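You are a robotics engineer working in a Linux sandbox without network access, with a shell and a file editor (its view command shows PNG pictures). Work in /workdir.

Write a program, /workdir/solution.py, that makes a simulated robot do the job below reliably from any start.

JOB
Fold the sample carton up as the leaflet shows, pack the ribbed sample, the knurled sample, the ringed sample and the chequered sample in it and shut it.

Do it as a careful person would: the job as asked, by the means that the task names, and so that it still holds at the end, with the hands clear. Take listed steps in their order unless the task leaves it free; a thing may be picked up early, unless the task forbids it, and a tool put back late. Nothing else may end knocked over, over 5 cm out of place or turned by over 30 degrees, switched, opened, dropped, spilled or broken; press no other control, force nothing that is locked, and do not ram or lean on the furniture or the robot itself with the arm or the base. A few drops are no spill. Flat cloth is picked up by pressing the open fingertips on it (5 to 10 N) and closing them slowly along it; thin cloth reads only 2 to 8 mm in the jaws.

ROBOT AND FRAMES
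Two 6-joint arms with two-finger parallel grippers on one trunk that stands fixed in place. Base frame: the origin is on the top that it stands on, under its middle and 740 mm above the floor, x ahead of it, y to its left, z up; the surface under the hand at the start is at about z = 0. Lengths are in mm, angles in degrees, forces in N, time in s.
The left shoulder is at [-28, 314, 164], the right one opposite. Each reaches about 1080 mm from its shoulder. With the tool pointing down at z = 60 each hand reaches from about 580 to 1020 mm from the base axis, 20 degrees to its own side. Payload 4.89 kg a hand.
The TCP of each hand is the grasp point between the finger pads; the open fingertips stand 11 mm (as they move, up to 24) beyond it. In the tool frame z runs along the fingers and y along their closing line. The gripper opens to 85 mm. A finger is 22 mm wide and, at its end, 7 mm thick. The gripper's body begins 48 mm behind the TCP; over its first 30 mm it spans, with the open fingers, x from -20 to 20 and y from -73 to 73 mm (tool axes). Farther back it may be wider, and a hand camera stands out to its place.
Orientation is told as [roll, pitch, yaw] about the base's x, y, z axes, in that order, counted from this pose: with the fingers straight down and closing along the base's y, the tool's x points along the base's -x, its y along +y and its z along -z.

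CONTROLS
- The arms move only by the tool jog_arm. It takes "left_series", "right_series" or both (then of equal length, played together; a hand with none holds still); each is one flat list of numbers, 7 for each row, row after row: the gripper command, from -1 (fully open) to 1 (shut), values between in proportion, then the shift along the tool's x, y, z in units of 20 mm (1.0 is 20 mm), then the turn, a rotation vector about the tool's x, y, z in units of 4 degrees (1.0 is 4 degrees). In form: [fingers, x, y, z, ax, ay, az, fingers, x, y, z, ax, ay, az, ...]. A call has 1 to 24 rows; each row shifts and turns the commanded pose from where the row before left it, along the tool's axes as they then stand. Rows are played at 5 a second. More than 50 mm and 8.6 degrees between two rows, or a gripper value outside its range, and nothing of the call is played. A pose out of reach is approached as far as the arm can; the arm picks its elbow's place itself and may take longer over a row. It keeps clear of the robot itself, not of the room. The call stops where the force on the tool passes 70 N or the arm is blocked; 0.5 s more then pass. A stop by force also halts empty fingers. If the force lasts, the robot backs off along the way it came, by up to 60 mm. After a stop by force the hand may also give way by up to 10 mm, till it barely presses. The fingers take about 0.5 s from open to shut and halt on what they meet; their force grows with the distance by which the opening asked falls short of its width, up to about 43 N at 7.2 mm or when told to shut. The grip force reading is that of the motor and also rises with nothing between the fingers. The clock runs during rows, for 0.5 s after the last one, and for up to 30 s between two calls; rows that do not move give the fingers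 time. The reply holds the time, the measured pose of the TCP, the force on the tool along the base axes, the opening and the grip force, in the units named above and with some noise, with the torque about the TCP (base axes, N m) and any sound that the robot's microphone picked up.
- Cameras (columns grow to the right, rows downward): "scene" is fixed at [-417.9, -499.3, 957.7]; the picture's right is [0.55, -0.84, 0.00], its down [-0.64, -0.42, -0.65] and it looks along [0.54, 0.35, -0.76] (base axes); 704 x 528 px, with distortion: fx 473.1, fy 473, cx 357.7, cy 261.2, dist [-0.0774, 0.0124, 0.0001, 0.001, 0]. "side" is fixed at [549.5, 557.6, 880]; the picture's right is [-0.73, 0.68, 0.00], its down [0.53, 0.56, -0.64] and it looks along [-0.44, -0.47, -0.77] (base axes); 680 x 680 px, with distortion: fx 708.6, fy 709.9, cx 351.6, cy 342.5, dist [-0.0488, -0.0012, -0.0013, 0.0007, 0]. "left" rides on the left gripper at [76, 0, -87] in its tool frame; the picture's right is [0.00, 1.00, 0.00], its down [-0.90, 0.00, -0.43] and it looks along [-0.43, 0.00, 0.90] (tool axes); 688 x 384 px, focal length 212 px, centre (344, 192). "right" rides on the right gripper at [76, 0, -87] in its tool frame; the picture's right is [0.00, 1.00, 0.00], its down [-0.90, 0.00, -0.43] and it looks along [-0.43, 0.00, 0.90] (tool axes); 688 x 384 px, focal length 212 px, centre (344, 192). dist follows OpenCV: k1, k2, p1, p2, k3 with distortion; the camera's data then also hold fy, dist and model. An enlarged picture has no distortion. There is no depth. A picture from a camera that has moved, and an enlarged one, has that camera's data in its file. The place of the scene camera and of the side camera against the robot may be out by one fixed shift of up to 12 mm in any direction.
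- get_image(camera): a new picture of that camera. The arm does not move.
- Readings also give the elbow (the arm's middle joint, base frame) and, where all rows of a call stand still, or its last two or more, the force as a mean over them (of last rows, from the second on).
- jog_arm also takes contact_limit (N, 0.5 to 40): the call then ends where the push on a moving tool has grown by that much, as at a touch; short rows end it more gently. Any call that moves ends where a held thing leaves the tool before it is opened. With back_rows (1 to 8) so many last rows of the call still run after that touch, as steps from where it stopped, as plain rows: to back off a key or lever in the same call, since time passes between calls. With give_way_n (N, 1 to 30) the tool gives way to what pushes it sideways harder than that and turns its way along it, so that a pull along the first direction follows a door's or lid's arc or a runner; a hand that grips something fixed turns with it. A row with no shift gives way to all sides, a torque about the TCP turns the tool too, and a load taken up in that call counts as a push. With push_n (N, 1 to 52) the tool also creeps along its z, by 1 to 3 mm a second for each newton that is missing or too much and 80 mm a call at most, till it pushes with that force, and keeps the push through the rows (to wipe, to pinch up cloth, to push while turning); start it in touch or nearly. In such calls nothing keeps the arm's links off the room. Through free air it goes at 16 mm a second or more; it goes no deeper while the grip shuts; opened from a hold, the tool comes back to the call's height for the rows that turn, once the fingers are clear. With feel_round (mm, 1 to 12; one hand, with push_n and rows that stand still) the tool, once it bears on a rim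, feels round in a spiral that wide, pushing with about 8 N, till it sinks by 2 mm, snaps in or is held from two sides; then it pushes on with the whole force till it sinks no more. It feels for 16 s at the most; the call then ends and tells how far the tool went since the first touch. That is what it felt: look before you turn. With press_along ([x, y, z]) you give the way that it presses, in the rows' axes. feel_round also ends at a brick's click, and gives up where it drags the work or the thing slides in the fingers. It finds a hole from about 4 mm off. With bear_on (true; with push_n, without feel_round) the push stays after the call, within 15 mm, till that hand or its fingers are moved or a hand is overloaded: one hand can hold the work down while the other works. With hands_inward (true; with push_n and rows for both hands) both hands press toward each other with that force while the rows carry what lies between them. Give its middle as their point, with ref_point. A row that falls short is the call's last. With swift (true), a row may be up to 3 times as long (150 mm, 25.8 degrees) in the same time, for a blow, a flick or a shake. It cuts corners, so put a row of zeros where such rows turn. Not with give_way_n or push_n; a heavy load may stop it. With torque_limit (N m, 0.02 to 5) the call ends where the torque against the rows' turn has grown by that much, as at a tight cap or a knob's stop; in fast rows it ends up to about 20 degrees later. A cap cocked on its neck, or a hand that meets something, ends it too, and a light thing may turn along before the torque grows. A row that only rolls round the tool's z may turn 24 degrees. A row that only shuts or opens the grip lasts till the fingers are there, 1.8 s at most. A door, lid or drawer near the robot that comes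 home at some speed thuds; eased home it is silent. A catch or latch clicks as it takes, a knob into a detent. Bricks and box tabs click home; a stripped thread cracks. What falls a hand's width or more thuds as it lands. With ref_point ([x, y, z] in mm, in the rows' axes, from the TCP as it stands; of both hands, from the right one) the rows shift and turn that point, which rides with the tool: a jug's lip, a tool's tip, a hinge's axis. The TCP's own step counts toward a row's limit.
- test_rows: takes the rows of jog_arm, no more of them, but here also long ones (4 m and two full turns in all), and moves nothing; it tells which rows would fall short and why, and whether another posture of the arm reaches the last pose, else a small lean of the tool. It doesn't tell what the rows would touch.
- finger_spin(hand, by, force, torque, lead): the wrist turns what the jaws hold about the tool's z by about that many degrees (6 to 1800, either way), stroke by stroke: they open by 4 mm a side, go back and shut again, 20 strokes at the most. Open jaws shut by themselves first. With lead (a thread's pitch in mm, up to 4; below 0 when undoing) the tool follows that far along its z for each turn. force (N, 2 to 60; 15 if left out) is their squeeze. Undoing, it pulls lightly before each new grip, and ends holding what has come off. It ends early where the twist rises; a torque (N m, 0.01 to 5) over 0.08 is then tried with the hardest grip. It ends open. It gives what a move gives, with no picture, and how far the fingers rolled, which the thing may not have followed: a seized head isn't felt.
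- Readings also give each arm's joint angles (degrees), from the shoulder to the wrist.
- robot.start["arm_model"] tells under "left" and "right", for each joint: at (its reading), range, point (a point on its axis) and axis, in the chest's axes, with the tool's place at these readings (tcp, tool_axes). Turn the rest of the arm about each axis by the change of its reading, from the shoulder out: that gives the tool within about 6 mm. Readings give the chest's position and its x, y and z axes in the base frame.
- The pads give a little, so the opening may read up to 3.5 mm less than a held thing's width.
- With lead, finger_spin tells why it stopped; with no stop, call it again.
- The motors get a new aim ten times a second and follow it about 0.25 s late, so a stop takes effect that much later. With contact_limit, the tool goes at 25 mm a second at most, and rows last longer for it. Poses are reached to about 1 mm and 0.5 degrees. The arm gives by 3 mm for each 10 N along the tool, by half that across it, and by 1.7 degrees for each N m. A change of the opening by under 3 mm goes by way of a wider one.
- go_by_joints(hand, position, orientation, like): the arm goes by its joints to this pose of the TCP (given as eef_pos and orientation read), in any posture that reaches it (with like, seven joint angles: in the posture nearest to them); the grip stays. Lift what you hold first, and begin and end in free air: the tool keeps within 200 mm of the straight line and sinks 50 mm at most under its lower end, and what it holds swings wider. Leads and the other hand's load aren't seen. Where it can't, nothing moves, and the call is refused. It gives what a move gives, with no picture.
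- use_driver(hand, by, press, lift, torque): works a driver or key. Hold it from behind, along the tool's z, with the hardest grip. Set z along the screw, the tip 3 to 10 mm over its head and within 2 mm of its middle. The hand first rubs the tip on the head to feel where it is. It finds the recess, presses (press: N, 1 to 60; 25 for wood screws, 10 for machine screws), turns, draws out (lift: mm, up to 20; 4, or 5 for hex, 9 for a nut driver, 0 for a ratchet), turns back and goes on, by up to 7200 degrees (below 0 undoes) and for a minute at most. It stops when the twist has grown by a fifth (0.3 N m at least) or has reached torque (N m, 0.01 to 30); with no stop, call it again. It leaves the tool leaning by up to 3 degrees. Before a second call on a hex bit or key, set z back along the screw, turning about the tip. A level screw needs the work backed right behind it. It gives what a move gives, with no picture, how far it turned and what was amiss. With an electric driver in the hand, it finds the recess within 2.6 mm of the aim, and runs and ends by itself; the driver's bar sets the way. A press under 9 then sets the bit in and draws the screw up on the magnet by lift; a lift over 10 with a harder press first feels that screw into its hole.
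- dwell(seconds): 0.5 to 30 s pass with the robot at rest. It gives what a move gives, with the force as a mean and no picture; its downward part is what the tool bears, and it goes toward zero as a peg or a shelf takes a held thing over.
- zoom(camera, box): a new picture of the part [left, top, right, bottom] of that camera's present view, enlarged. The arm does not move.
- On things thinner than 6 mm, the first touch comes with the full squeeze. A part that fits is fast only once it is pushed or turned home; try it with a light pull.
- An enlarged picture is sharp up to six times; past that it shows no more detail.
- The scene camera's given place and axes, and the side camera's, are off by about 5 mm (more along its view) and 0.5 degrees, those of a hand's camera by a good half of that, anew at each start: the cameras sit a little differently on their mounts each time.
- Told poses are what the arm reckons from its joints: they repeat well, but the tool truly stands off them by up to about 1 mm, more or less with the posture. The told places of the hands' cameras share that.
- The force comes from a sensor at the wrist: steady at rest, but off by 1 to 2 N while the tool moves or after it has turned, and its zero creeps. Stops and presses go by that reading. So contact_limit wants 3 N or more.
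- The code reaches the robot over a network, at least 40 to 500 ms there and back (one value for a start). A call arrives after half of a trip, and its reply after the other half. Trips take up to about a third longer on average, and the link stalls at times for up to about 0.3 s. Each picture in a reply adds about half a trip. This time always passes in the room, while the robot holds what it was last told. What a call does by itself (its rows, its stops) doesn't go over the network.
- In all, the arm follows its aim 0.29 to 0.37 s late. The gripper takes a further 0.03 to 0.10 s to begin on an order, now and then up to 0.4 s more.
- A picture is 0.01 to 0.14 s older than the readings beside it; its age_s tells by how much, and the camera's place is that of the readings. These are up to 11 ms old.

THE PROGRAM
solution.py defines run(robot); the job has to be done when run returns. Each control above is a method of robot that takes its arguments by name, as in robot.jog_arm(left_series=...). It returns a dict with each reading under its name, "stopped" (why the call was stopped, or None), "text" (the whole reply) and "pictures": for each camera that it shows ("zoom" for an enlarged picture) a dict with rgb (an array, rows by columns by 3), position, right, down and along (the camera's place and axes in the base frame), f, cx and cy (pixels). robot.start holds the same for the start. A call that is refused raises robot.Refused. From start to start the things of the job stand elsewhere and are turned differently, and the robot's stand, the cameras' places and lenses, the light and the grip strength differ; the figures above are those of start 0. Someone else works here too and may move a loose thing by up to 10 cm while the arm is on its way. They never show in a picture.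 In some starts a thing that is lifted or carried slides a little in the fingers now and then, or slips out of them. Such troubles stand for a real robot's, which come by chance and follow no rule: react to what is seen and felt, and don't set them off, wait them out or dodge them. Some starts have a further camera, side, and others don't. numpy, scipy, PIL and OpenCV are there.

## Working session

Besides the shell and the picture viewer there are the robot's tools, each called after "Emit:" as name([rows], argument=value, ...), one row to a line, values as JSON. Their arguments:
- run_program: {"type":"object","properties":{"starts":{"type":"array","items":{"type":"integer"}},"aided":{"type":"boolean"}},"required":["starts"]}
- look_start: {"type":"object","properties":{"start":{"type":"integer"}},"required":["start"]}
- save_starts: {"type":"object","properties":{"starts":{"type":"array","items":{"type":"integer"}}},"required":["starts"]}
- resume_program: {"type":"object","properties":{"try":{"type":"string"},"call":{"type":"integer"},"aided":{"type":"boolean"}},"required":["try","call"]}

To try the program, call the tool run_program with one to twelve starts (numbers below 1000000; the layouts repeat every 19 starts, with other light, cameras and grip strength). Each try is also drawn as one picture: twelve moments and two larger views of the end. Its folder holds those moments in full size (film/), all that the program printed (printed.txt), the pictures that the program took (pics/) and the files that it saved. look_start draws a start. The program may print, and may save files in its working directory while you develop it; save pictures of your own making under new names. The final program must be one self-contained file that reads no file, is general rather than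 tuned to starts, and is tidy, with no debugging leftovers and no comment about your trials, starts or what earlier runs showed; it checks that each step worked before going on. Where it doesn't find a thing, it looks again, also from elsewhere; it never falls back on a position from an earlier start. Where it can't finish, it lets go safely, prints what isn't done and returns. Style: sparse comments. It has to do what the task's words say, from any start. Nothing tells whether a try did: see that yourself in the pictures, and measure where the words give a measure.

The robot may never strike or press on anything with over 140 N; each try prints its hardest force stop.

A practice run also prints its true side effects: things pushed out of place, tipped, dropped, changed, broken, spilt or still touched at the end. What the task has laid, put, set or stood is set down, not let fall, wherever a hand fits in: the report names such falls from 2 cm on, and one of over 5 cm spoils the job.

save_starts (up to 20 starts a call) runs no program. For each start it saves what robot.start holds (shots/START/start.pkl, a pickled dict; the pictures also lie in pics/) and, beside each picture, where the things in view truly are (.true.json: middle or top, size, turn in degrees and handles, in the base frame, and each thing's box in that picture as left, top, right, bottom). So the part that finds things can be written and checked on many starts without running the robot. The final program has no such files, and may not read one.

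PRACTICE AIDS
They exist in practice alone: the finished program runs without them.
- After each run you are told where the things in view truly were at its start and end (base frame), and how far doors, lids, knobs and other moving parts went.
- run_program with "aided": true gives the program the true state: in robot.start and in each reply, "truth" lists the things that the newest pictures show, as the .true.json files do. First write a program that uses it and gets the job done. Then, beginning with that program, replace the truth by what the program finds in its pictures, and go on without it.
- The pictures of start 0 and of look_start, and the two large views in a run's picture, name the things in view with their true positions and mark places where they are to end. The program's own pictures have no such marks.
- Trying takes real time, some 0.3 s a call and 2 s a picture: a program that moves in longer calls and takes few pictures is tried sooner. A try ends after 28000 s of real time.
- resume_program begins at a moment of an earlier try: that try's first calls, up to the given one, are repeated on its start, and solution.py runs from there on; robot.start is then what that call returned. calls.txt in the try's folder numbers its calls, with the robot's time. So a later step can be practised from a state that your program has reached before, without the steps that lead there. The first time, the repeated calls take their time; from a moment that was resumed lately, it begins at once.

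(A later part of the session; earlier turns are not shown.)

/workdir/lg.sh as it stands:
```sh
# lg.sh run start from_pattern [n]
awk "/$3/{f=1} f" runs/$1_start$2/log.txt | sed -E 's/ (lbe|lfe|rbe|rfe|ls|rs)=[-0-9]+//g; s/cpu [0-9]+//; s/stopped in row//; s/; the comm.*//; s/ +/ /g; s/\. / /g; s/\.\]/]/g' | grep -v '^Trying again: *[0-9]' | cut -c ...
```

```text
truly, at the end (base frame, mm): sample carton middle [290.0, 257.0, 2.0], turned 178.0 degrees; ribbed sample middle [294.0, 204.0, 12.0], turned -9.0 degrees; sample carton inside top [290.0, 255.0, 3.0], turned 178.0 degrees; knurled sample middle [331.0, 260.0, 12.0], turned 178.0 degrees; ringed sample middle [244.0, 246.0, 12.0], turned 178.0 degrees; chequered sample middle [283.0, 297.0, 12.0], turned 86.0 degrees; sample carton lid flap middle [289.0, 231.0, 201.0], turned to 55.7 degrees (shut 90.0, open 0.0); sample carton left lid wing middle [365.0, 195.0, 117.0], turned to 88.9 degrees (shut 90.0, open 0.0); sample carton lid middle [287.0, 179.0, 122.0], turned to 50.7 degrees (shut 90.0, open 0.0); sample carton right lid wing middle [212.0, 202.0, 117.0], turned to 93.1 degrees (shut 90.0, open 0.0); sample carton left side middle [372.0, 253.0, 27.0], turned to 89.8 degrees (shut 90.0, open 0.0); sample carton wall top middle [294.0, 340.0, 53.0], turned to 82.3 degrees (shut 90.0, open 0.0); sample carton left back ear middle [340.0, 170.0, 27.0], turned to 87.9 degrees (shut 90.0, open 0.0); sample carton left front ear middle [346.0, 338.0, 27.0], turned to 89.6 degrees (shut 90.0, open 0.0); sample carton inner wall middle [294.0, 336.0, 28.0], turned to 96.8 degrees (shut 90.0, open 0.0); sample carton back wall middle [286.0, 158.0, 24.0], turned to 62.5 degrees (shut 90.0, open 0.0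)
truly, parts that move: sample carton left back ear turns from 90 (shut) to 0 (open) degrees: 0 at the start, -26.4 to 155.8 on the way, 87.9 at the end; sample carton left side turns from 90 (shut) to 0 (open) degrees: -0 at the start, -0 to 145.7 on the way, 89.8 at the end; sample carton back wall turns from 90 (shut) to 0 (open) degrees: -0 at the start, -1.3 to 90.5 on the way, 62.5 at the end; sample carton front wall turns from 90 (shut) to 0 (open) degrees: -0 at the start, -0 to 90.5 on the way, 89.5 at the end; sample carton right side turns from 90 (shut) to 0 (open) degrees: -0 at the start, -0 to 146.7 on the way, 89.1 at the end; sample carton left front ear turns from 90 (shut) to 0 (open) degrees: -0 at the start, -26.4 to 154.5 on the way, 89.6 at the end; sample carton right back ear turns from 90 (shut) to 0 (open) degrees: 0 at the start, -27.9 to 153.8 on the way, 88.5 at the end; sample carton lid turns from 90 (shut) to 0 (open) degrees: 0 at the start, -1.1 to 72.6 on the way, 50.7 at the end
Not done: shut the lid. Reason: the card does not stay folded.

start 45: the program ran to its end; ended at 967 s after 436 calls; force stops 0; side effects: sample knurled was dropped, not set down; knurled sample was let fall 8 cm into its place; picture: runs/060_start45/film.png
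truly, at the start (base frame, mm): sample carton middle [47.0, 225.0, 2.0], turned 151.0 degrees; ribbed sample middle [242.0, -308.0, 16.0], turned 84.0 degrees; sample carton inside top [46.0, 223.0, 3.0], turned 151.0 degrees; knurled sample middle [167.0, -296.0, 16.0], turned 79.0 degrees; ringed sample middle [92.0, -284.0, 16.0], turned 83.0 degrees; chequered sample middle [17.0, -273.0, 16.0], turned 79.0 degrees; sample carton leaflet middle [385.0, 34.0, 133.0], turned -100.0 degrees
truly, at the end (base frame, mm): sample carton middle [156.0, 237.0, 2.0], turned -164.0 degrees; ribbed sample middle [175.0, 197.0, 12.0], turned -74.0 degrees; sample carton inside top [156.0, 235.0, 3.0], turned -164.0 degrees; knurled sample middle [176.0, 153.0, 32.0], turned -128.0 degrees; ringed sample middle [92.0, -284.0, 16.0], turned 83.0 degrees; chequered sample middle [17.0, -273.0, 16.0], turned 79.0 degrees; sample carton right lid wing middle [133.0, 37.0, 96.0], turned to 93.0 degrees (shut 90.0, open 0.0); sample carton lid middle [209.0, 49.0, 78.0], turned to -0.6 degrees (shut 90.0, open 0.0); sample carton right back ear middle [127.0, 140.0, 28.0], turned to 84.6 degrees (shut 90.0, open 0.0); sample carton left lid wing middle [281.0, 78.0, 96.0], turned to 89.5 degrees (shut 90.0, open 0.0); sample carton back wall middle [185.0, 133.0, 16.0], turned to 35.4 degrees (shut 90.0, open 0.0); sample carton left back ear middle [230.0, 169.0, 27.0], turned to 85.7 degrees (shut 90.0, open 0.0); sample carton right side middle [77.0, 215.0, 27.0], turned to 88.8 degrees (shut 90.0, open 0.0); sample carton lid flap middle [228.0, -20.0, 145.0], turned to 42.5 degrees (shut 90.0, open 0.0); sample carton left side middle [234.0, 259.0, 27.0], turned to 89.9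 degrees (shut 90.0, open 0.0); sample carton wall top middle [133.0, 317.0, 53.0], turned to 78.8 degrees (shut 90.0, open 0.0)
truly, parts that move: sample carton left front ear turns from 90 (shut) to 0 (open) degrees: -0 at the start, -29.4 to 155.4 on the way, 89.6 at the end; sample carton left side turns from 90 (shut) to 0 (open) degrees: -0 at the start, -0 to 147.1 on the way, 89.9 at the end; sample carton left back ear turns from 90 (shut) to 0 (open) degrees: 0 at the start, -29.3 to 152.9 on the way, 85.7 at the end; sample carton back wall turns from 90 (shut) to 0 (open) degrees: -0 at the start, -2.9 to 36.3 on the way, 35.4 at the end; sample carton front wall turns from 90 (shut) to 0 (open) degrees: -0 at the start, -1.3 to 90.5 on the way, 89.6 at the end; sample carton right side turns from 90 (shut) to 0 (open) degrees: 0 at the start, 0 to 146.3 on the way, 88.8 at the end; sample carton right back ear turns from 90 (shut) to 0 (open) degrees: 0 at the start, -27.9 to 155.6 on the way, 84.6 at the end; sample carton left lid wing turns from 90 (shut) to 0 (open) degrees: 0 at the start, 0 to 156.1 on the way, 89.5 at the end
Not done: pack the samples; shut the lid. Reason: no hand gets to a place to look from.

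start 47: the program ran to its end; ended at 1052 s after 437 calls; force stops 0; side effects: none; picture: runs/060_start47/film.png
truly, at the start (base frame, mm): sample carton middle [83.0, 182.0, 2.0], turned 158.0 degrees; ribbed sample middle [190.0, -284.0, 16.0], turned -72.0 degrees; sample carton inside top [82.0, 180.0, 3.0], turned 158.0 degrees; knurled sample middle [263.0, -264.0, 16.0], turned -77.0 degrees; ringed sample middle [337.0, -243.0, 16.0], turned -73.0 degrees; chequered sample middle [410.0, -223.0, 16.0], turned -76.0 degrees; sample carton leaflet middle [461.0, 125.0, 133.0], turned -90.0 degrees; sample board middle [298.0, -254.0, 4.0], turned -75.0 degrees
truly, at the end (base frame, mm): sample carton middle [146.0, 157.0, 2.0], turned -136.0 degrees; ribbed sample middle [117.0, 117.0, 12.0], turned -143.0 degrees; sample carton inside top [147.0, 156.0, 3.0], turned -136.0 degrees; knurled sample middle [183.0, 131.0, 12.0], turned 134.0 degrees; ringed sample middle [172.0, 192.0, 12.0], turned -46.0 degrees; chequered sample middle [110.0, 180.0, 12.0], turned 43.0 degrees; sample carton lid middle [152.0, 151.0, 63.0], turned to 85.8 degrees (shut 90.0, open 0.0); sample carton left lid wing middle [203.0, 209.0, 43.0], turned to 90.0 degrees (shut 90.0, open 0.0); sample carton lid flap middle [94.0, 211.0, 52.0], turned to 91.3 degrees (shut 90.0, open 0.0); sample carton wall top middle [88.0, 218.0, 53.0], turned to 80.9 degrees (shut 90.0, open 0.0); sample carton left side middle [205.0, 214.0, 27.0], turned to 89.6 degrees (shut 90.0, open 0.0); sample carton left front ear middle [126.0, 254.0, 27.0], turned to 89.6 degrees (shut 90.0, open 0.0); sample carton left back ear middle [242.0, 134.0, 27.0], turned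 to 89.4 degrees (shut 90.0, open 0.0); sample carton inner wall middle [91.0, 215.0, 28.0], turned to 98.2 degrees (shut 90.0, open 0.0); sample carton front wall middle [86.0, 220.0, 27.0], turned to 89.5 degrees (shut 90.0, open 0.0); sample carton back wall middle [207.0, 94.0, 27.0], turned to 86.9 degrees (shut 90.0, open 0.0)
truly, parts that move: sample carton left front ear turns from 90 (shut) to 0 (open) degrees: -0 at the start, -27.9 to 152.7 on the way, 89.6 at the end; sample carton left side turns from 90 (shut) to 0 (open) degrees: -0 at the start, -0 to 146.8 on the way, 89.6 at the end; sample carton front wall turns from 90 (shut) to 0 (open) degrees: -0 at the start, -0 to 90.6 on the way, 89.5 at the end; sample carton wall top turns from 90 (shut) to 0 (open) degrees: -0 at the start, -0 to 82.3 on the way, 80.9 at the end; sample carton inner wall turns from 90 (shut) to 0 (open) degrees: -0 at the start, -0 to 109.3 on the way, 98.2 at the end; sample carton back wall turns from 90 (shut) to 0 (open) degrees: -0 at the start, -1.6 to 90.5 on the way, 86.9 at the end; sample carton left back ear turns from 90 (shut) to 0 (open) degrees: 0 at the start, -27.9 to 155.1 on the way, 89.4 at the end; sample carton right side turns from 90 (shut) to 0 (open) degrees: -0 at the start, -0.1 to 146.7 on the way, 88.8 at the end

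start 48: the program ran to its end; ended at 1226 s after 409 calls; force stops 0; side effects: sample ribbed was dropped, not set down; ribbed sample was let fall 9 cm into its place; picture: runs/060_start48/film.png
truly, at the start (base frame, mm): sample carton middle [80.0, 219.0, 2.0], turned 178.0 degrees; ribbed sample middle [272.0, -268.0, 16.0], turned 96.0 degrees; sample carton inside top [80.0, 217.0, 3.0], turned 178.0 degrees; knurled sample middle [196.0, -272.0, 16.0], turned 91.0 degrees; ringed sample middle [120.0, -276.0, 16.0], turned 95.0 degrees; chequered sample middle [44.0, -281.0, 16.0], turned 92.0 degrees; sample carton leaflet middle [443.0, 68.0, 133.0], turned -72.0 degrees; sample carton left lid wing middle [169.0, -7.0, 2.0], turned to 0.0 degrees (shut 90.0, open 0.0); sample carton left back ear middle [183.0, 103.0, 2.0], turned to 0.0 degrees (shut 90.0, open 0.0)
truly, at the end (base frame, mm): sample carton middle [121.0, 170.0, 2.0], turned -161.0 degrees; ribbed sample middle [161.0, 121.0, 12.0], turned 111.0 degrees; sample carton inside top [122.0, 168.0, 3.0], turned -161.0 degrees; knurled sample middle [196.0, -272.0, 16.0], turned 91.0 degrees; ringed sample middle [120.0, -276.0, 16.0], turned 95.0 degrees; chequered sample middle [44.0, -281.0, 16.0], turned 92.0 degrees; sample carton left lid wing middle [254.0, 23.0, 100.0], turned to 89.9 degrees (shut 90.0, open 0.0); sample carton lid middle [184.0, -11.0, 82.0], turned to -0.5 degrees (shut 90.0, open 0.0); sample carton lid flap middle [205.0, -72.0, 153.0], turned to 54.7 degrees (shut 90.0, open 0.0); sample carton left back ear middle [200.0, 107.0, 28.0], turned to 85.2 degrees (shut 90.0, open 0.0); sample carton right lid wing middle [109.0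, -28.0, 100.0], turned to 93.0 degrees (shut 90.0, open 0.0); sample carton left side middle [199.0, 197.0, 27.0], turned to 87.5 degrees (shut 90.0, open 0.0); sample carton back wall middle [156.0, 69.0, 17.0], turned to 37.8 degrees (shut 90.0, open 0.0); sample carton right back ear middle [98.0, 72.0, 28.0], turned to 86.2 degrees (shut 90.0, open 0.0); sample carton inner wall middle [90.0, 260.0, 58.0], turned to 65.3 degrees (shut 90.0, open 0.0); sample carton right side middle [43.0, 143.0, 27.0], turned to 87.5 degrees (shut 90.0, open 0.0)
truly, parts that move: sample carton left lid wing turns from 90 (shut) to 0 (open) degrees: 0 at the start, 0 to 156.8 on the way, 89.9 at the end; sample carton left back ear turns from 90 (shut) to 0 (open) degrees: 0 at the start, -27.9 to 154.7 on the way, 85.2 at the end; sample carton left side turns from 90 (shut) to 0 (open) degrees: -0 at the start, -0 to 146.6 on the way, 87.5 at the end; sample carton left front ear turns from 90 (shut) to 0 (open) degrees: -0 at the start, -27.9 to 156.4 on the way, 86.5 at the end; sample carton back wall turns from 90 (shut) to 0 (open) degrees: -0 at the start, -1.1 to 37.8 on the way, 37.8 at the end; sample carton right back ear turns from 90 (shut) to 0 (open) degrees: 0 at the start, -27.9 to 155.9 on the way, 86.2 at the end; sample carton lid turns from 90 (shut) to 0 (open) degrees: 0 at the start, -0.5 to 3.4 on the way, -0.5 at the end; sample carton right side turns from 90 (shut) to 0 (open) degrees: -0 at the start, -0 to 146.8 on the way, 87.5 at the end
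Not done: pack the samples; shut the lid. Reason: not all samples are in the carton.

start 50: the program ran to its end; ended at 1023 s after 451 calls; force stops 0; side effects: none; picture: runs/060_start50/film.png
truly, at the start (base frame, mm): sample carton middle [72.0, 182.0, 2.0], turned 168.0 degrees; ribbed sample middle [172.0, -270.0, 16.0], turned -99.0 degrees; sample carton inside top [72.0, 180.0, 3.0], turned 168.0 degrees; knurled sample middle [247.0, -284.0, 16.0], turned -103.0 degrees; ringed sample middle [321.0, -299.0, 16.0], turned -99.0 degrees; chequered sample middle [396.0, -314.0, 16.0], turned -103.0 degrees; sample carton leaflet middle [492.0, 83.0, 133.0], turned -75.0 degrees; sample board middle [282.0, -291.0, 4.0], turned -101.0 degrees; sample carton left back ear middle [153.0, 50.0, 2.0], turned to 0.0 degrees (shut 90.0, open 0.0); sample carton left side middle [177.0, 159.0, 2.0], turned to -0.0 degrees (shut 90.0, open 0.0); sample carton left lid wing middle [119.0, -56.0, 2.0], turned to 0.0 degrees (shut 90.0, open 0.0)
truly, at the end (base frame, mm): sample carton middle [246.0, 120.0, 2.0], turned 179.0 degrees; ribbed sample middle [254.0, 76.0, 12.0], turned -91.0 degrees; sample carton inside top [246.0, 118.0, 3.0], turned 179.0 degrees; knurled sample middle [290.0, 126.0, 12.0], turned -1.0 degrees; ringed sample middle [204.0, 109.0, 12.0], turned -2.0 degrees; chequered sample middle [238.0, 161.0, 12.0], turned -1.0 degrees; sample carton lid middle [246.0, 113.0, 51.0], turned to 93.5 degrees (shut 90.0, open 0.0); sample carton left lid wing middle [323.0, 114.0, 31.0], turned to 90.5 degrees (shut 90.0, open 0.0); sample carton left side middle [328.0, 118.0, 27.0], turned to 89.5 degrees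 (shut 90.0, open 0.0); sample carton wall top middle [248.0, 203.0, 53.0], turned to 85.0 degrees (shut 90.0, open 0.0); sample carton left back ear middle [298.0, 35.0, 27.0], turned to 89.4 degrees (shut 90.0, open 0.0); sample carton left front ear middle [300.0, 202.0, 27.0], turned to 89.6 degrees (shut 90.0, open 0.0); sample carton lid flap middle [247.0, 195.0, 28.0], turned to 86.2 degrees (shut 90.0, open 0.0); sample carton inner wall middle [248.0, 199.0, 28.0], turned to 94.1 degrees (shut 90.0, open 0.0); sample carton back wall middle [245.0, 32.0, 27.0], turned to 87.6 degrees (shut 90.0, open 0.0); sample carton front wall middle [248.0, 207.0, 27.0], turned to 89.5 degrees (shut 90.0, open 0.0)
truly, parts that move: sample carton left back ear turns from 90 (shut) to 0 (open) degrees: 0 at the start, -27.9 to 153 on the way, 89.4 at the end; sample carton left side turns from 90 (shut) to 0 (open) degrees: -0 at the start, -0 to 146.6 on the way, 89.5 at the end; sample carton left lid wing turns from 90 (shut) to 0 (open) degrees: 0 at the start, 0 to 156.5 on the way, 90.5 at the end; sample carton left front ear turns from 90 (shut) to 0 (open) degrees: -0 at the start, -27.9 to 153.3 on the way, 89.6 at the end; sample carton front wall turns from 90 (shut) to 0 (open) degrees: -0 at the start, -0 to 90.5 on the way, 89.5 at the end; sample carton wall top turns from 90 (shut) to 0 (open) degrees: -0 at the start, -0 to 86.9 on the way, 85 at the end; sample carton back wall turns from 90 (shut) to 0 (open) degrees: -0 at the start, -1.8 to 90.5 on the way, 87.6 at the end; sample carton right side turns from 90 (shut) to 0 (open) degrees: -0 at the start, -0 to 147.7 on the way, 89.1 at the end

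start 54: the program ran to its end; ended at 1116 s after 482 calls; force stops 0; side effects: none; picture: runs/060_start54/film.png
truly, at the start (base frame, mm): sample carton middle [102.0, 204.0, 2.0], turned -169.0 degrees; ribbed sample middle [4.0, -246.0, 16.0], turned -85.0 degrees; sample carton inside top [102.0, 202.0, 3.0], turned -169.0 degrees; knurled sample middle [80.0, -243.0, 16.0], turned -90.0 degrees; ringed sample middle [156.0, -239.0, 16.0], turned -85.0 degrees; chequered sample middle [232.0, -236.0, 16.0], turned -89.0 degrees; sample carton leaflet middle [453.0, 14.0, 133.0], turned -99.0 degrees; sample carton left lid wing middle [240.0, 5.0, 2.0], turned to 0.0 degrees (shut 90.0, open 0.0); sample carton left back ear middle [228.0, 115.0, 2.0], turned to 0.0 degrees (shut 90.0, open 0.0); sample carton lid flap middle [165.0, -111.0, 2.0], turned to 0.0 degrees (shut 90.0, open 0.0); sample carton lid middle [145.0, -11.0, 2.0], turned to 0.0 degrees (shut 90.0, open 0.0); sample carton back wall middle [124.0, 94.0, 2.0], turned to -0.0 degrees (shut 90.0, open 0.0); sample carton left side middle [207.0, 225.0, 2.0], turned to -0.0 degrees (shut 90.0, open 0.0); sample board middle [116.0, -241.0, 4.0], turned -87.0 degrees; sample carton right lid wing middle [50.0, -33.0, 2.0], turned to 0.0 degrees (shut 90.0, open 0.0)
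truly, at the end (base frame, mm): sample carton middle [287.0, 339.0, 2.0], turned 175.0 degrees; ribbed sample middle [333.0, 338.0, 12.0], turned -7.0 degrees; sample carton inside top [287.0, 337.0, 3.0], turned 175.0 degrees; knurled sample middle [244.0, 327.0, 12.0], turned 177.0 degrees; ringed sample middle [292.0, 291.0, 12.0], turned -95.0 degrees; chequered sample middle [282.0, 378.0, 12.0], turned 175.0 degrees; sample carton right lid wing middle [198.0, 182.0, 113.0], turned to 94.1 degrees (shut 90.0, open 0.0); sample carton lid flap middle [268.0, 113.0, 182.0], turned to 43.3 degrees (shut 90.0, open 0.0); sample carton lid middle [272.0, 162.0, 97.0], turned to 11.2 degrees (shut 90.0, open 0.0); sample carton right back ear middle [227.0, 258.0, 27.0], turned to 85.8 degrees (shut 90.0, open 0.0); sample carton left lid wing middle [350.0, 169.0, 113.0], turned to 91.2 degrees (shut 90.0, open 0.0); sample carton right side middle [206.0, 346.0, 27.0], turned to 89.6 degrees (shut 90.0, open 0.0); sample carton back wall middle [278.0, 233.0, 18.0], turned to 39.7 degrees (shut 90.0, open 0.0); sample carton left back ear middle [333.0, 249.0, 27.0], turned to 86.2 degrees (shut 90.0, open 0.0); sample carton wall top middle [295.0, 422.0, 53.0], turned to 90.4 degrees (shut 90.0, open 0.0); sample carton right front ear middle [242.0, 426.0, 27.0], turned to 89.6 degrees (shut 90.0, open 0.0)
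truly, parts that move: sample carton left lid wing turns from 90 (shut) to 0 (open) degrees: 0 at the start, 0 to 156 on the way, 91.2 at the end; sample carton left back ear turns from 90 (shut) to 0 (open) degrees: 0 at the start, -27.9 to 156.1 on the way, 86.2 at the end; sample carton lid flap turns from 90 (shut) to 0 (open) degrees: 0 at the start, 0 to 101.4 on the way, 43.3 at the end; sample carton lid turns from 90 (shut) to 0 (open) degrees: 0 at the start, -1.2 to 32.8 on the way, 11.2 at the end; sample carton back wall turns from 90 (shut) to 0 (open) degrees: -0 at the start, -1.6 to 90.5 on the way, 39.7 at the end; sample carton left side turns from 90 (shut) to 0 (open) degrees: -0 at the start, -0 to 146.7 on the way, 89.6 at the end; sample carton right lid wing turns from 90 (shut) to 0 (open) degrees: 0 at the start, 0 to 157.9 on the way, 94.1 at the end; sample carton left front ear turns from 90 (shut) to 0 (open) degrees: -0 at the start, -27.9 to 154.7 on the way, 89.6 at the end
Not done: shut the lid. Reason: the card does not stay folded.
```

```bash
cd /workdir; for s in 41 45 48; do echo == $s; awk '/> pack_sample|plan ribbed/{f=1} f' runs/060_start$s/log.txt | sed -E 's/ (lbe|lfe|rbe|rfe|ls|rs|llw|rlw)=[-0-9]+//g; s/, /,/g' | cut -c1-150 | head -42; done
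```

```text
== 41
  > pack_sample ribbed {'left': ([-57.0,-83.0,208.0],[0.2,-0.0,-1.0]),'right': ([109.0,-730.0,310.0],[-0.0,-0.0,-1.0])}
[336 t780] plan ribbed right [130. 227.  13.] [ 0.5 -0.  -0.9] legs 5 cpu 111
    ~ 337 l [83,-32,90] F[0,-1,-1] w36.8 r [109,-730,310] F[2,-5,0] w0.0   
    ~ 339 l [82,-31,50] F[0,0,-1] w36.8   
    ~ 340 l [83,-32,28] F[0,0,1] w36.8   
    ~ 341 l [83,-32,28] F[0,0,0] w2.8 MOVED [ 2. -0.  0.]  
    ~ 342 l [100,47,28] F[0,0,0] w2.8 MOVED [18. 78.  0.]  
    ~ 343 l [82,-32,78] F[0,0,0] w36.0   
    ~ 344 l [-59,-88,207] F[0,1,0] w0.0 r [90,-808,310] F[1,-5,-1] w0.0   
[345 t828] look l [130. 226.  13.] off [ 0. -1.  0.] bw=34 lf=54 wt=80 Fmax 6
[345 t828] plan ribbed right [130. 226.  13.] [ 0.5 -0.  -0.9] legs 1 cpu 2
    ~ 347 l [335,244,310] F[1,-3,-1] w0.0 r [-213,-437,82] F[1,-2,0] w64.4   
    ~ 349 r [-211,-438,41] F[0,-2,0] w64.4   
    ~ 350 r [-211,-438,19] F[0,0,1] w64.4   
    ~ 351 r [-212,-440,16] F[0,1,2] w46.0   
    ~ 352 r [-211,-440,35] F[0,0,0] w46.0   
    ~ 354 r [10,-40,88] F[1,-8,0] w46.0   
    ~ 356 r [9,-41,41] F[0,-8,1] w46.0   
    ~ 357 r [9,-40,12] F[1,0,0] w46.0   stopped in row 17 (right hand): the force on the t
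    ~ 358 r [9,-42,14] F[1,0,-1] w54.0   
    ~ 359 r [9,-42,90] F[0,1,-2] w54.0   
[362 t869] look l [130. 227.  13.] off [0. 1. 0.] bw=32 lf=54 wt=80 Fmax 8
[362 t869]   samples {'ri': [9.0,-46.0,3.0]}
  > pack_sample knurled {'left': ([52.0,-89.0,206.0],[-0.2,0.0,-1.0]),'right': ([88.0,-808.0,309.0],[-0.0,0.0,-1.0])}
[362 t869] plan knurled right [130. 247.  13.] [ 0.5 -0.  -0.9] legs 2 cpu 1
    ~ 363 l [-83,-32,91] F[0,-1,0] w35.6 r [91,-809,310] F[0,5,-1] w0.0   
    ~ 365 l [-82,-32,50] F[-1,-1,0] w35.6   
    ~ 366 l [-83,-32,28] F[0,0,0] w35.6   
    ~ 367 l [-82,-32,27] F[0,0,0] w2.8 MOVED [-0. -2.  0.]  
    ~ 368 l [-78,-12,27] F[1,0,0] w2.8 MOVED [ 4. 18.  0.]  
    ~ 369 l [-82,-32,78] F[0,0,-1] w36.0 MOVED [-0. -2.  0.]  
    ~ 370 l [53,-91,207] F[1,-3,-2] w0.0 r [86,-828,310] F[-1,4,-1] w0.0 MOVED [-0. -2.  0.]  
[371 t886] look l [130. 245.  13.] off [ 0. -2.  0.] bw=32 lf=54 wt=80 Fmax 5
[371 t886] plan knurled right [130. 245.  13.] [ 0.5 -0.  -0.9] legs 1 cpu 0
    ~ 373 l [330,226,310] F[1,-2,-1] w0.0 r [-145,-484,80] F[1,-1,1] w64.4   
    ~ 375 r [-146,-486,41] F[1,0,0] w64.4   
    ~ 376 r [-146,-486,19] F[0,0,0] w64.4   
    ~ 377 r [-147,-488,15] F[0,0,1] w46.0   
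    ~ 378 r [-148,-487,35] F[0,0,0] w46.0   
   SHORT 379 the right arm fell short {'left': [-41.1,-21.6,109.2,87.7,90.1,-41.3],'right': [80.1,16.9,105.3,129.0,116.7,76.9]} ['ow 20 (row 20: the a
    ~ 379 r [-5,-89,140] F[-2,5,-1] w46.0   the right arm fell short
Trying again: the right arm fell short
== 45
  > pack_sample ribbed {'left': ([62.0,-73.0,208.0],[-0.2,0.0,-1.0]),'right': ([361.0,-751.0,309.0],[0.0,0.0,-1.0])}
[360 t831] plan ribbed right [193. 236.   1.] [-0.3  0.  -1. ] legs 3 cpu 0
    ~ 361 l [31,82,91] F[-3,-2,2] w36.4 r [359,-752,310] F[1,-1,-1] w0.0   
    ~ 363 l [32,83,49] F[-2,-2,2] w36.4   
    ~ 364 l [32,83,27] F[0,0,0] w36.4   
    ~ 365 l [32,83,27] F[0,1,0] w9.6   
    ~ 366 l [-20,40,27] F[0,0,0] w9.6 MOVED [-28. -48.  15.]  
    ~ 367 l [32,84,78] F[-1,0,0] w36.0   
    ~ 368 l [55,-91,207] F[-1,1,1] w0.0 r [193,-780,311] F[0,-1,-2] w0.0   
[369 t846] look l [194. 237.   1.] off [1. 1. 0.] bw=36 lf=42 wt=79 Fmax 4
[369 t846] plan ribbed right [194. 237.   1.] [-0.3  0.  -1. ] legs 1 cpu 0
    ~ 371 l [210,299,311] F[-1,0,1] w0.0 r [38,-548,79] F[1,-1,-2] w64.4   
    ~ 373 r [38,-548,39] F[1,-1,-2] w64.4   
    ~ 374 r [38,-547,17] F[0,0,0] w64.4   
    ~ 375 r [38,-548,12] F[0,0,1] w46.0   
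    ~ 376 r [38,-548,32] F[0,0,-1] w46.0   
    ~ 378 r [8,-43,82] F[-1,1,2] w46.0   
    ~ 380 r [9,-43,38] F[-1,1,2] w46.0   
    ~ 381 r [9,-42,9] F[0,0,1] w46.0   stopped in row 17 (right hand): the force on the t
    ~ 382 r [9,-43,11] F[0,0,0] w54.0   
    ~ 383 r [9,-43,87] F[0,0,0] w54.0   
[386 t886] look l [194. 237.   1.] off [0. 0. 0.] bw=36 lf=42 wt=79 Fmax 3
[386 t886]   samples {'ri': [9.0,-44.0,3.0]}
  > pack_sample knurled {'left': ([54.0,-92.0,208.0],[-0.2,-0.0,-1.0]),'right': ([193.0,-780.0,311.0],[-0.0,-0.0,-1.0])}
[386 t886] plan knurled right [154. 237.  16.] [-0.5  0.  -0.9] legs 3 cpu 0
    ~ 387 l [82,-31,90] F[-5,-1,3] w36.4 r [192,-781,310] F[0,-1,-2] w0.0   
    ~ 389 l [83,-32,50] F[-5,-1,2] w36.4   
    ~ 390 l [82,-32,28] F[1,0,0] w36.4   
    ~ 391 l [82,-33,28] F[0,-1,0] w2.8   
    ~ 392 l [49,-10,27] F[0,0,0] w2.8 MOVED [-38.   1.  15.]  
    ~ 393 l [82,-32,78] F[0,0,0] w36.0 MOVED [ 2. -1.  0.]  
    ~ 394 l [53,-87,207] F[4,0,-1] w0.0 r [23,-815,310] F[0,-1,-1] w0.0 MOVED [ 2. -1.  0.]  
[395 t902] look l [156. 237.  16.] off [2. 0. 0.] bw=36 lf=42 wt=79 Fmax 6
[395 t902] plan knurled right [156. 237.  16.] [-0.5  0.  -0.9] legs 1 cpu 0
    ~ 397 l [319,222,312] F[4,0,-2] w0.0 r [-139,-518,80] F[1,-1,-2] w64.0   
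    ~ 399 r [-138,-518,41] F[1,-1,-3] w64.0   
    ~ 400 r [-137,-518,20] F[0,0,0] w64.0   
    ~ 401 r [-138,-520,16] F[0,0,1] w46.0   
    ~ 402 r [-138,-520,36] F[0,0,-1] w46.0   
   SHORT 404 the right arm fell short {'left': [-40.7,-21.6,108.9,87.4,90.2,-41.0],'right': [78.6,17.0,108.2,135.0,116.7,69.6]} ['ow 4 (row 4: the arm
    ~ 404 r [-19,-80,129] F[-1,0,1] w46.0   the right arm fell short
Trying again: the right arm fell short
== 48
  > pack_sample ribbed {'left': ([55.0,-85.0,208.0],[-0.2,0.0,-1.0]),'right': ([33.0,-762.0,312.0],[-0.0,-0.0,-1.0])}
[372 t922] plan ribbed right [121. 170.  19.] [ 0.  0. -1.] legs 1 cpu 0
    ~ 373 l [383,260,309] F[0,0,0] w0.0 r [0,-462,77] F[-3,1,-6] w64.9   
    ~ 375 r [1,-464,36] F[-3,0,-6] w64.9   
    ~ 376 r [1,-464,14] F[0,0,0] w64.9   
    ~ 377 r [1,-464,9] F[0,0,0] w45.9   
    ~ 378 r [0,-464,29] F[1,0,-1] w45.9   
   SHORT 379 the right arm fell short {'left': [-41.6,-21.8,109.4,87.5,89.9,-41.4],'right': [65.3,14.3,108.7,122.8,89.9,136.6]} ['ow 22 (row 22: the a
    ~ 379 r [21,-59,98] F[1,0,0] w45.9   the right arm fell short
Trying again: the right arm fell short
   SHORT 380 the right arm fell short {'left': [-41.6,-21.8,109.4,87.5,89.9,-41.4],'right': [65.3,14.4,108.8,123.1,89.9,136.6]} []
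   heard 381 thud
[387 t960] look l [121. 170.  19.] off [0. 0. 0.] bw=38 iw=65 lf=55 Fmax 7
[387 t960]   samples {'ri': [22.0,-59.0,3.0]}
  > pack_sample ribbed {'left': ([52.0,-82.0,208.0],[-0.2,0.0,-1.0]),'right': ([35.0,-762.0,310.0],[-0.0,0.0,-1.0])}
Trying again: the arms cannot get at the ribbed
[389 t982] look l [121. 170.  19.] off [0. 0. 0.] bw=38 iw=65 lf=55 Fmax 2
[389 t982]   samples {'ri': [22.0,-59.0,3.0]}
  > pack_sample ribbed {'left': ([53.0,-83.0,207.0],[-0.2,0.0,-1.0]),'right': ([33.0,-762.0,310.0],[-0.0,0.0,-1.0])}
Trying again: the arms cannot get at the ribbed
[391 t1008] look l [121. 170.  19.] off [0. 0. 0.] bw=38 iw=65 lf=55 Fmax 3
[391 t1008]   samples {'ri': [22.0,-59.0,3.0]}
  > pack_sample ribbed {'left': ([53.0,-83.0,207.0],[-0.2,0.0,-1.0]),'right': ([32.0,-762.0,309.0],[0.0,-0.0,-1.0])}
Trying again: the arms cannot get at the ribbed
[393 t1034] look l [121. 170.  19.] off [0. 0. 0.] bw=38 iw=65 lf=55 Fmax 3
[393 t1034]   samples {'ri': [22.0,-59.0,3.0]}
  > pack_sample ribbed {'left': ([53.0,-83.0,207.0],[-0.2,-0.0,-1.0]),'right': ([33.0,-762.0,310.0],[0.0,0.0,-1.0])}
Trying again: the arms cannot get at the ribbed
[395 t1060] look l [121. 170.  19.] off [0. 0. 0.] bw=38 iw=65 lf=55 Fmax 2
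[395 t1060]   samples {'ri': [22.0,-59.0,3.0]}
  > pack_sample ribbed {'left': ([53.0,-82.0,207.0],[-0.2,0.0,-1.0]),'right': ([33.0,-763.0,310.0],[-0.0,0.0,-1.0])}
Trying again: the arms cannot get at the ribbed
[397 t1085] look l [121. 170.  19.] off [0. 0. 0.] bw=38 iw=65 lf=55 Fmax 2
[397 t1085]   samples {'ri': [22.0,-59.0,3.0]}
  > pack_sample ribbed {'left': ([53.0,-83.0,207.0],[-0.2,0.0,-1.0]),'right': ([32.0,-762.0,310.0],[0.0,-0.0,-1.0])}
Trying again: the arms cannot get at the ribbed
[399 t1106] look l [121. 170.  19.] off [0. 0. 0.] bw=38 iw=65 lf=55 Fmax 2
[399 t1106]   samples {'ri': [22.0,-59.0,3.0]}
  > pack_sample ribbed {'left': ([53.0,-83.0,208.0],[-0.2,-0.0,-1.0]),'right': ([32.0,-762.0,309.0],[-0.0,0.0,-1.0])}
Trying again: the arms cannot get at the ribbed
[401 t1128] look l [121. 170.  19.] off [0. 0. 0.] bw=38 iw=65 lf=55 Fmax 2
[401 t1128]   samples {'ri': [22.0,-59.0,3.0]}
```

```bash
cd /workdir && grep -h SHORT runs/060_start*/log.txt | sed -E 's/, /,/g; s/the (left|right) arm fell short/\1/' | cut -c1-230 | grep -v "\[\]" | head -30; for s in 41 45; do awk '/fell short/{f=1} f' runs/060_start$s/log.txt | tail -7 | cut -c1-150; done
```

```text
   SHORT 379 right {'left': [-41.1,-21.6,109.2,87.7,90.1,-41.3],'right': [80.1,16.9,105.3,129.0,116.7,76.9]} ['ow 20 (row 20: the arm would meet the other arm; short by 9.0 mm and 1.0 degrees)']
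   SHORT 382 right {'left': [-41.1,-21.6,109.2,87.7,90.1,-41.3],'right': [80.0,14.9,103.2,125.0,116.7,76.8]} ['ow 2 (row 2: the arm would meet the other arm; short by 22.0 mm and 0.0 degrees)']
   SHORT 384 right {'left': [-41.1,-21.6,109.2,87.7,90.1,-41.3],'right': [80.2,14.8,103.1,124.7,116.7,77.0]} ['ow 1 (row 1: the arm would meet the other arm; short by 11.0 mm and 0.0 degrees)']
   SHORT 385 right {'left': [-41.1,-21.6,109.2,87.7,90.1,-41.3],'right': [80.2,14.8,103.1,124.7,116.7,77.0]} ['ow 1 (row 1: the arm would meet the other arm; short by 14.0 mm and 0.0 degrees)']
   SHORT 386 right {'left': [-41.1,-21.6,109.2,87.7,90.1,-41.3],'right': [80.1,14.6,103.3,124.7,116.7,76.9]} ['ow 2 (row 2: the arm would meet the other arm; short by 35.0 mm and 5.0 degrees)']
   SHORT 388 right {'left': [-41.1,-21.6,109.2,87.7,90.1,-41.3],'right': [80.1,14.6,103.3,124.7,116.7,76.9]} ['ow 1 (row 1: the arm would meet the other arm; short by 13.0 mm and 0.0 degrees)']
   SHORT 389 right {'left': [-41.1,-21.6,109.2,87.7,90.1,-41.3],'right': [80.1,14.6,103.3,124.7,116.7,76.9]} ['ow 1 (row 1: the arm would meet the other arm; short by 14.0 mm and 0.0 degrees)']
   SHORT 390 right {'left': [-41.1,-21.6,109.2,87.7,90.1,-41.3],'right': [80.1,14.6,103.3,124.7,116.7,76.9]} ['ow 2 (row 2: the arm would meet the other arm; short by 25.0 mm and 1.0 degrees)']
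   SHORT 391 right {'left': [-41.1,-21.6,109.2,87.7,90.1,-41.3],'right': [80.1,14.6,103.3,124.7,116.7,76.9]} ['ow 1 (row 1: the arm would meet the other arm; short by 13.0 mm and 0.0 degrees)']
   SHORT 392 right {'left': [-41.1,-21.6,109.2,87.7,90.1,-41.3],'right': [80.1,14.6,103.3,124.7,116.7,76.9]} ['ow 1 (row 1: the arm would meet the other arm; short by 14.0 mm and 0.0 degrees)']
   SHORT 393 right {'left': [-41.1,-21.6,109.2,87.7,90.1,-41.3],'right': [80.1,14.6,103.3,124.7,116.7,76.9]} ['ow 2 (row 2: the arm would meet the other arm; short by 30.0 mm and 1.0 degrees)']
   SHORT 395 right {'left': [-41.1,-21.6,109.2,87.7,90.1,-41.3],'right': [80.1,14.6,103.3,124.7,116.7,76.9]} ['ow 1 (row 1: the arm would meet the other arm; short by 13.0 mm and 0.0 degrees)']
   SHORT 396 right {'left': [-41.1,-21.6,109.2,87.7,90.1,-41.3],'right': [80.1,14.6,103.3,124.7,116.7,76.9]} ['ow 1 (row 1: the arm would meet the other arm; short by 14.0 mm and 0.0 degrees)']
   SHORT 397 right {'left': [-41.1,-21.6,109.2,87.7,90.1,-41.3],'right': [80.1,14.6,103.3,124.7,116.7,76.9]} ['ow 2 (row 2: the arm would meet the other arm; short by 27.0 mm and 5.0 degrees)']
   SHORT 399 right {'left': [-41.1,-21.6,109.2,87.7,90.1,-41.3],'right': [80.1,14.6,103.3,124.7,116.7,76.9]} ['ow 1 (row 1: the arm would meet the other arm; short by 13.0 mm and 0.0 degrees)']
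   SHORT 400 right {'left': [-41.1,-21.6,109.2,87.7,90.1,-41.3],'right': [80.1,14.6,103.3,124.7,116.7,76.9]} ['ow 1 (row 1: the arm would meet the other arm; short by 14.0 mm and 0.0 degrees)']
   SHORT 401 right {'left': [-41.1,-21.6,109.2,87.7,90.1,-41.3],'right': [80.1,14.6,103.3,124.7,116.7,76.9]} ['ow 2 (row 2: the arm would meet the other arm; short by 31.0 mm and 5.0 degrees)']
   SHORT 403 right {'left': [-41.1,-21.6,109.2,87.7,90.1,-41.3],'right': [80.1,14.6,103.3,124.7,116.7,76.9]} ['ow 1 (row 1: the arm would meet the other arm; short by 13.0 mm and 0.0 degrees)']
   SHORT 404 right {'left': [-41.1,-21.6,109.2,87.7,90.1,-41.3],'right': [80.1,14.6,103.3,124.7,116.7,76.9]} ['ow 1 (row 1: the arm would meet the other arm; short by 14.0 mm and 0.0 degrees)']
   SHORT 405 right {'left': [-41.1,-21.6,109.2,87.7,90.1,-41.3],'right': [80.1,14.6,103.3,124.7,116.7,76.9]} ['ow 2 (row 2: the arm would meet the other arm; short by 32.0 mm and 5.0 degrees)']
   SHORT 407 right {'left': [-41.1,-21.6,109.2,87.7,90.1,-41.3],'right': [80.1,14.6,103.3,124.7,116.7,76.9]} ['ow 1 (row 1: the arm would meet the other arm; short by 13.0 mm and 0.0 degrees)']
   SHORT 408 right {'left': [-41.1,-21.6,109.2,87.7,90.1,-41.3],'right': [80.1,14.6,103.3,124.7,116.7,76.9]} ['ow 1 (row 1: the arm would meet the other arm; short by 14.0 mm and 0.0 degrees)']
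   SHORT 410 right {'left': [-41.1,-21.6,109.2,87.7,90.1,-41.3],'right': [80.1,14.6,103.3,124.7,116.6,76.9]} ['ow 1 (row 1: the arm would meet the other arm; short by 13.0 mm and 0.0 degrees)']
   SHORT 411 right {'left': [-41.1,-21.6,109.2,87.7,90.1,-41.3],'right': [80.1,14.6,103.3,124.7,116.6,76.9]} ['ow 1 (row 1: the arm would meet the other arm; short by 14.0 mm and 0.0 degrees)']
   SHORT 173 left {'left': [3.8,-35.8,158.7,122.6,90.1,45.7],'right': [67.2,18.4,121.2,139.7,90.1,-40.9]} ["w 1 (row 1: the arm would meet the robot's body; short by 4.0 mm and 0.0 degrees)"]
   SHORT 355 right {'left': [-41.2,-22.0,109.5,87.9,90.0,-41.2],'right': [71.0,16.7,107.9,132.5,102.2,56.8]} ['ow 7 (row 7: the arm would meet the other arm; short by 7.0 mm and 1.0 degrees)']
   SHORT 362 right {'left': [-41.2,-22.0,109.5,87.9,90.0,-41.2],'right': [71.3,17.1,108.4,133.2,102.3,57.3]} ['ow 2 (row 2: the arm would meet the other arm; short by 11.0 mm and 0.0 degrees)']
   SHORT 363 right {'left': [-41.2,-22.0,109.5,87.9,90.0,-41.2],'right': [71.3,17.1,108.4,133.2,102.3,57.3]} ['ow 1 (row 1: the arm would meet the other arm; short by 14.0 mm and 0.0 degrees)']
   SHORT 364 right {'left': [-41.3,-21.9,109.5,87.9,90.0,-41.3],'right': [71.3,17.1,108.4,133.2,102.3,57.3]} ['ow 2 (row 2: the arm would meet the other arm; short by 23.0 mm and 4.0 degrees)']
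   SHORT 366 right {'left': [-41.3,-21.9,109.5,87.9,90.0,-41.3],'right': [72.5,13.0,105.4,125.8,102.5,58.5]} ['ow 5 (row 5: the arm would meet the other arm; short by 13.0 mm and 0.0 degrees)']
   SHORT 405 the right arm fell short {'left': [-41.1, -21.6, 109.2, 87.7, 90.1, -41.3], 'right': [80.1, 14.6, 103.3, 124.7, 116.7, 76.9]} ['ow 2 (row
   SHORT 407 the right arm fell short {'left': [-41.1, -21.6, 109.2, 87.7, 90.1, -41.3], 'right': [80.1, 14.6, 103.3, 124.7, 116.7, 76.9]} ['ow 1 (row
   SHORT 408 the right arm fell short {'left': [-41.1, -21.6, 109.2, 87.7, 90.1, -41.3], 'right': [80.1, 14.6, 103.3, 124.7, 116.7, 76.9]} ['ow 1 (row
Not done: pack the samples; shut the lid. Reason: no hand gets to a place to look from.
   SHORT 410 the right arm fell short {'left': [-41.1, -21.6, 109.2, 87.7, 90.1, -41.3], 'right': [80.1, 14.6, 103.3, 124.7, 116.6, 76.9]} ['ow 1 (row
   SHORT 411 the right arm fell short {'left': [-41.1, -21.6, 109.2, 87.7, 90.1, -41.3], 'right': [80.1, 14.6, 103.3, 124.7, 116.6, 76.9]} ['ow 1 (row
END 411 bw=31 fw=90 iw=99 lbe=86 lfe=90 llw=90 ls=90 lf=54 rbe=84 rfe=90 rlw=93 rs=90 wt=80
   STOP 430 stopped in row 2 (left hand): the arm was blocked (arm near the other arm); the commanded 
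   SHORT 432 the right arm fell short {'left': [-40.7, -21.6, 108.9, 87.4, 90.2, -41.0], 'right': [78.5, 13.5, 105.2, 128.8, 116.6, 69.5]} ['ow 1 (row
   SHORT 433 the right arm fell short {'left': [-40.7, -21.6, 108.9, 87.4, 90.2, -41.0], 'right': [78.5, 13.5, 105.2, 128.7, 116.6, 69.5]} ['ow 1 (row
Not done: pack the samples; shut the lid. Reason: no hand gets to a place to look from.
   SHORT 435 the right arm fell short {'left': [-40.7, -21.6, 108.9, 87.4, 90.2, -41.0], 'right': [78.5, 13.5, 105.2, 128.7, 116.6, 69.5]} ['ow 1 (row
   SHORT 436 the right arm fell short {'left': [-40.7, -21.6, 108.9, 87.4, 90.2, -41.0], 'right': [78.5, 13.5, 105.2, 128.7, 116.6, 69.5]} ['ow 1 (row
END 436 bw=35 fw=90 iw=100 lbe=86 lfe=90 llw=90 ls=90 lf=42 rbe=85 rfe=90 rlw=93 rs=89 wt=79
```

```bash
cd /workdir && F='s/ (lbe|lfe|rbe|rfe|ls|rs)=[-0-9]+//g; s/, /,/g; s/ +/ /g'; for s in 50 33 39; do echo == $s; awk '/> shut_lid/{f=1} f' runs/060_start$s/log.txt | sed -E "$F" | cut -c1-170 | head -19; done
```

```text
== 50
 > shut_lid right {'left': ([57.0,84.0,53.0],[0.0,-0.5,-0.9]),'right': ([14.0,-307.0,62.0],[-0.2,0.5,-0.9])}
 ~ 441 l [57,85,53] F[-2,1,18] w0.0 r [9,-67,77] F[1,-1,1] w70.7 bw=90 llw=90 lid=55 lf=54 
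 ~ 442 l [55,94,76] F[0,0,-1] w0.0 bw=90 llw=90 lid=55 lf=54 
 ~ 443 l [26,135,120] F[0,-1,-1] w0.0 bw=90 llw=90 lid=55 lf=54 rlw=92 
 ~ 444 r [10,-58,65] F[1,-1,1] w70.3 bw=90 llw=90 lid=67 lf=54 rlw=92 
 ~ 445 l [25,81,91] F[2,4,0] w0.0 bw=86 llw=90 lid=72 lf=93 
 ~ 446 l [25,86,61] F[1,3,0] w0.0 r [10,-56,54] F[0,-4,3] w71.0 bw=88 llw=90 lid=81 lf=98 
 ~ 447 l [25,105,65] F[1,-1,-1] w0.0 MOVED [ 0. 4. -1.] bw=87 llw=90 lid=83 lf=92 
 ~ 448 r [10,-53,39] F[0,1,2] w70.7 MOVED [0. 4. 0.] bw=88 llw=90 lid=93 lf=87 
 ~ 449 r [26,-86,98] F[0,0,-1] w70.3 MOVED [ 0. 2. -1.] bw=88 lid=94 lf=86 
[451 t1023] look r [246. 120. -1.] off [ 0. 2. -1.] bw=88 fw=90 iw=94 llw=90 lid=94 lf=86 wt=85 Fmax 5
END 451 bw=88 fw=90 iw=94 llw=90 lid=94 lf=86 rlw=92 wt=85
== 33
 > shut_lid right {'left': ([-55.0,83.0,56.0],[0.5,-0.5,-0.7]),'right': ([-14.0,-307.0,63.0],[0.2,0.5,-0.9])}
 ~ 421 l [-56,83,55] F[3,2,21] w0.0 r [-10,-66,77] F[1,-1,1] w70.1 bw=90 lid=55 lf=54 rlw=94 
 ~ 422 l [-64,94,77] F[0,0,-1] w0.0 bw=90 lid=55 lf=54 rlw=94 
 ~ 423 l [-19,135,124] F[0,1,-1] w0.0 bw=90 llw=90 lid=55 lf=54 rlw=94 
 ~ 424 r [-10,-58,65] F[1,0,1] w70.4 bw=90 llw=90 lid=67 lf=54 rlw=94 
 ~ 425 l [-18,81,94] F[-1,5,0] w0.0 bw=86 lid=72 lf=91 rlw=94 
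 ~ 426 l [-18,86,63] F[0,5,0] w0.0 r [-11,-55,54] F[1,-4,3] w70.7 bw=89 lid=80 lf=101 rlw=94 
 ~ 427 l [-18,105,69] F[0,0,-1] w0.0 MOVED [-0. 4. 0.] bw=87 lid=82 lf=93 rlw=94 
 ~ 428 r [-11,-53,45] F[1,-1,15] w72.5 MOVED [-0. 4. 0.] bw=87 lid=86 lf=91 rlw=93 
 ~ 429 r [-27,-85,98] F[1,1,0] w70.1 MOVED [-2. -4. 0.] bw=87 lid=86 lf=91 
[432 t1014] look l [142. 157. 39.] off [ 1. -4. 0.] bw=87 fw=89 iw=94 llw=90 lid=86 lf=91 wt=85 Fmax 15
END 432 bw=87 fw=89 iw=94 llw=90 lid=86 lf=91 rlw=93 wt=85
== 39
 > shut_lid right {'left': ([56.0,83.0,56.0],[-0.5,-0.5,-0.7]),'right': ([25.0,-306.0,62.0],[0.0,0.5,-0.9])}
 ~ 361 l [56,84,55] F[-1,2,19] w0.0 r [26,-66,77] F[-1,-3,10] w71.4 bw=90 llw=90 lid=50 
 ~ 362 l [65,93,77] F[0,0,0] w0.0 MOVED [ 2. 1. -1.] bw=89 llw=90 lid=51 lf=46 
 ~ 363 l [18,135,121] F[0,-1,-1] w0.0 MOVED [ 5. 5. -4.] bw=90 llw=90 lid=51 lf=5 rlw=92 
 ~ 364 r [28,-57,66] F[3,-3,11] w71.8 MOVED [ 6. 6. -4.] bw=90 llw=90 lid=61 lf=-37 rlw=92 
 ~ 365 l [18,82,93] F[-2,8,3] w0.0 MOVED [ 6. 2. -4.] bw=86 llw=90 lid=80 lf=-64 
 ~ 366 l [18,87,62] F[-1,10,2] w0.0 r [27,-57,51] F[-1,-10,6] w71.4 MOVED [ 6. 2. -4.] bw=87 llw=90 lid=90 lf=-76 
 ~ 367 l [17,105,68] F[-1,0,0] w0.0 MOVED [ 5. 4. -3.] bw=89 llw=90 lid=84 lf=-49 
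 ~ 368 r [27,-54,38] F[-1,-2,7] w71.4 MOVED [ 5. 5. -3.] bw=89 llw=90 lid=88 lf=-58 
 STOP 369 stopped in row 3 (right hand): the held thing left the tool; the commanded pose is now the
 STOP 370 stopped in row 4 (right hand): the held thing left the tool; the commanded pose is now the
 ~ 371 r [25,-86,96] F[0,0,-1] w69.9 MOVED [ 4. -2. -3.] bw=87 lid=82 lf=-28 
[374 t969] look l [236. 175. -3.] off [ 4. -2. -3.] fw=89 iw=88 llw=90 lid=51 lf=-26 rlw=92 wt=91 Fmax 12
[374 t969] plan lid right [236. 175. -3.] cost 0 room 34 legs 1 cpu 0
Trying again: the holding finger is not on the carton
[387 t996] look l [236. 175. -3.] off [0. 0. 0.] fw=89 iw=88 llw=90 lid=51 lf=-26 rlw=92 wt=91 Fmax 2
[387 t996] plan lid right [236. 175. -3.] cost 0 room 34 legs 1 cpu 0
Trying again: the holding finger is not on the carton
[400 t1029] look l [236. 175. -3.] off [0. 0. 0.] fw=89 iw=88 llw=90 lid=51 lf=-26 rlw=92 wt=91 Fmax 7
```

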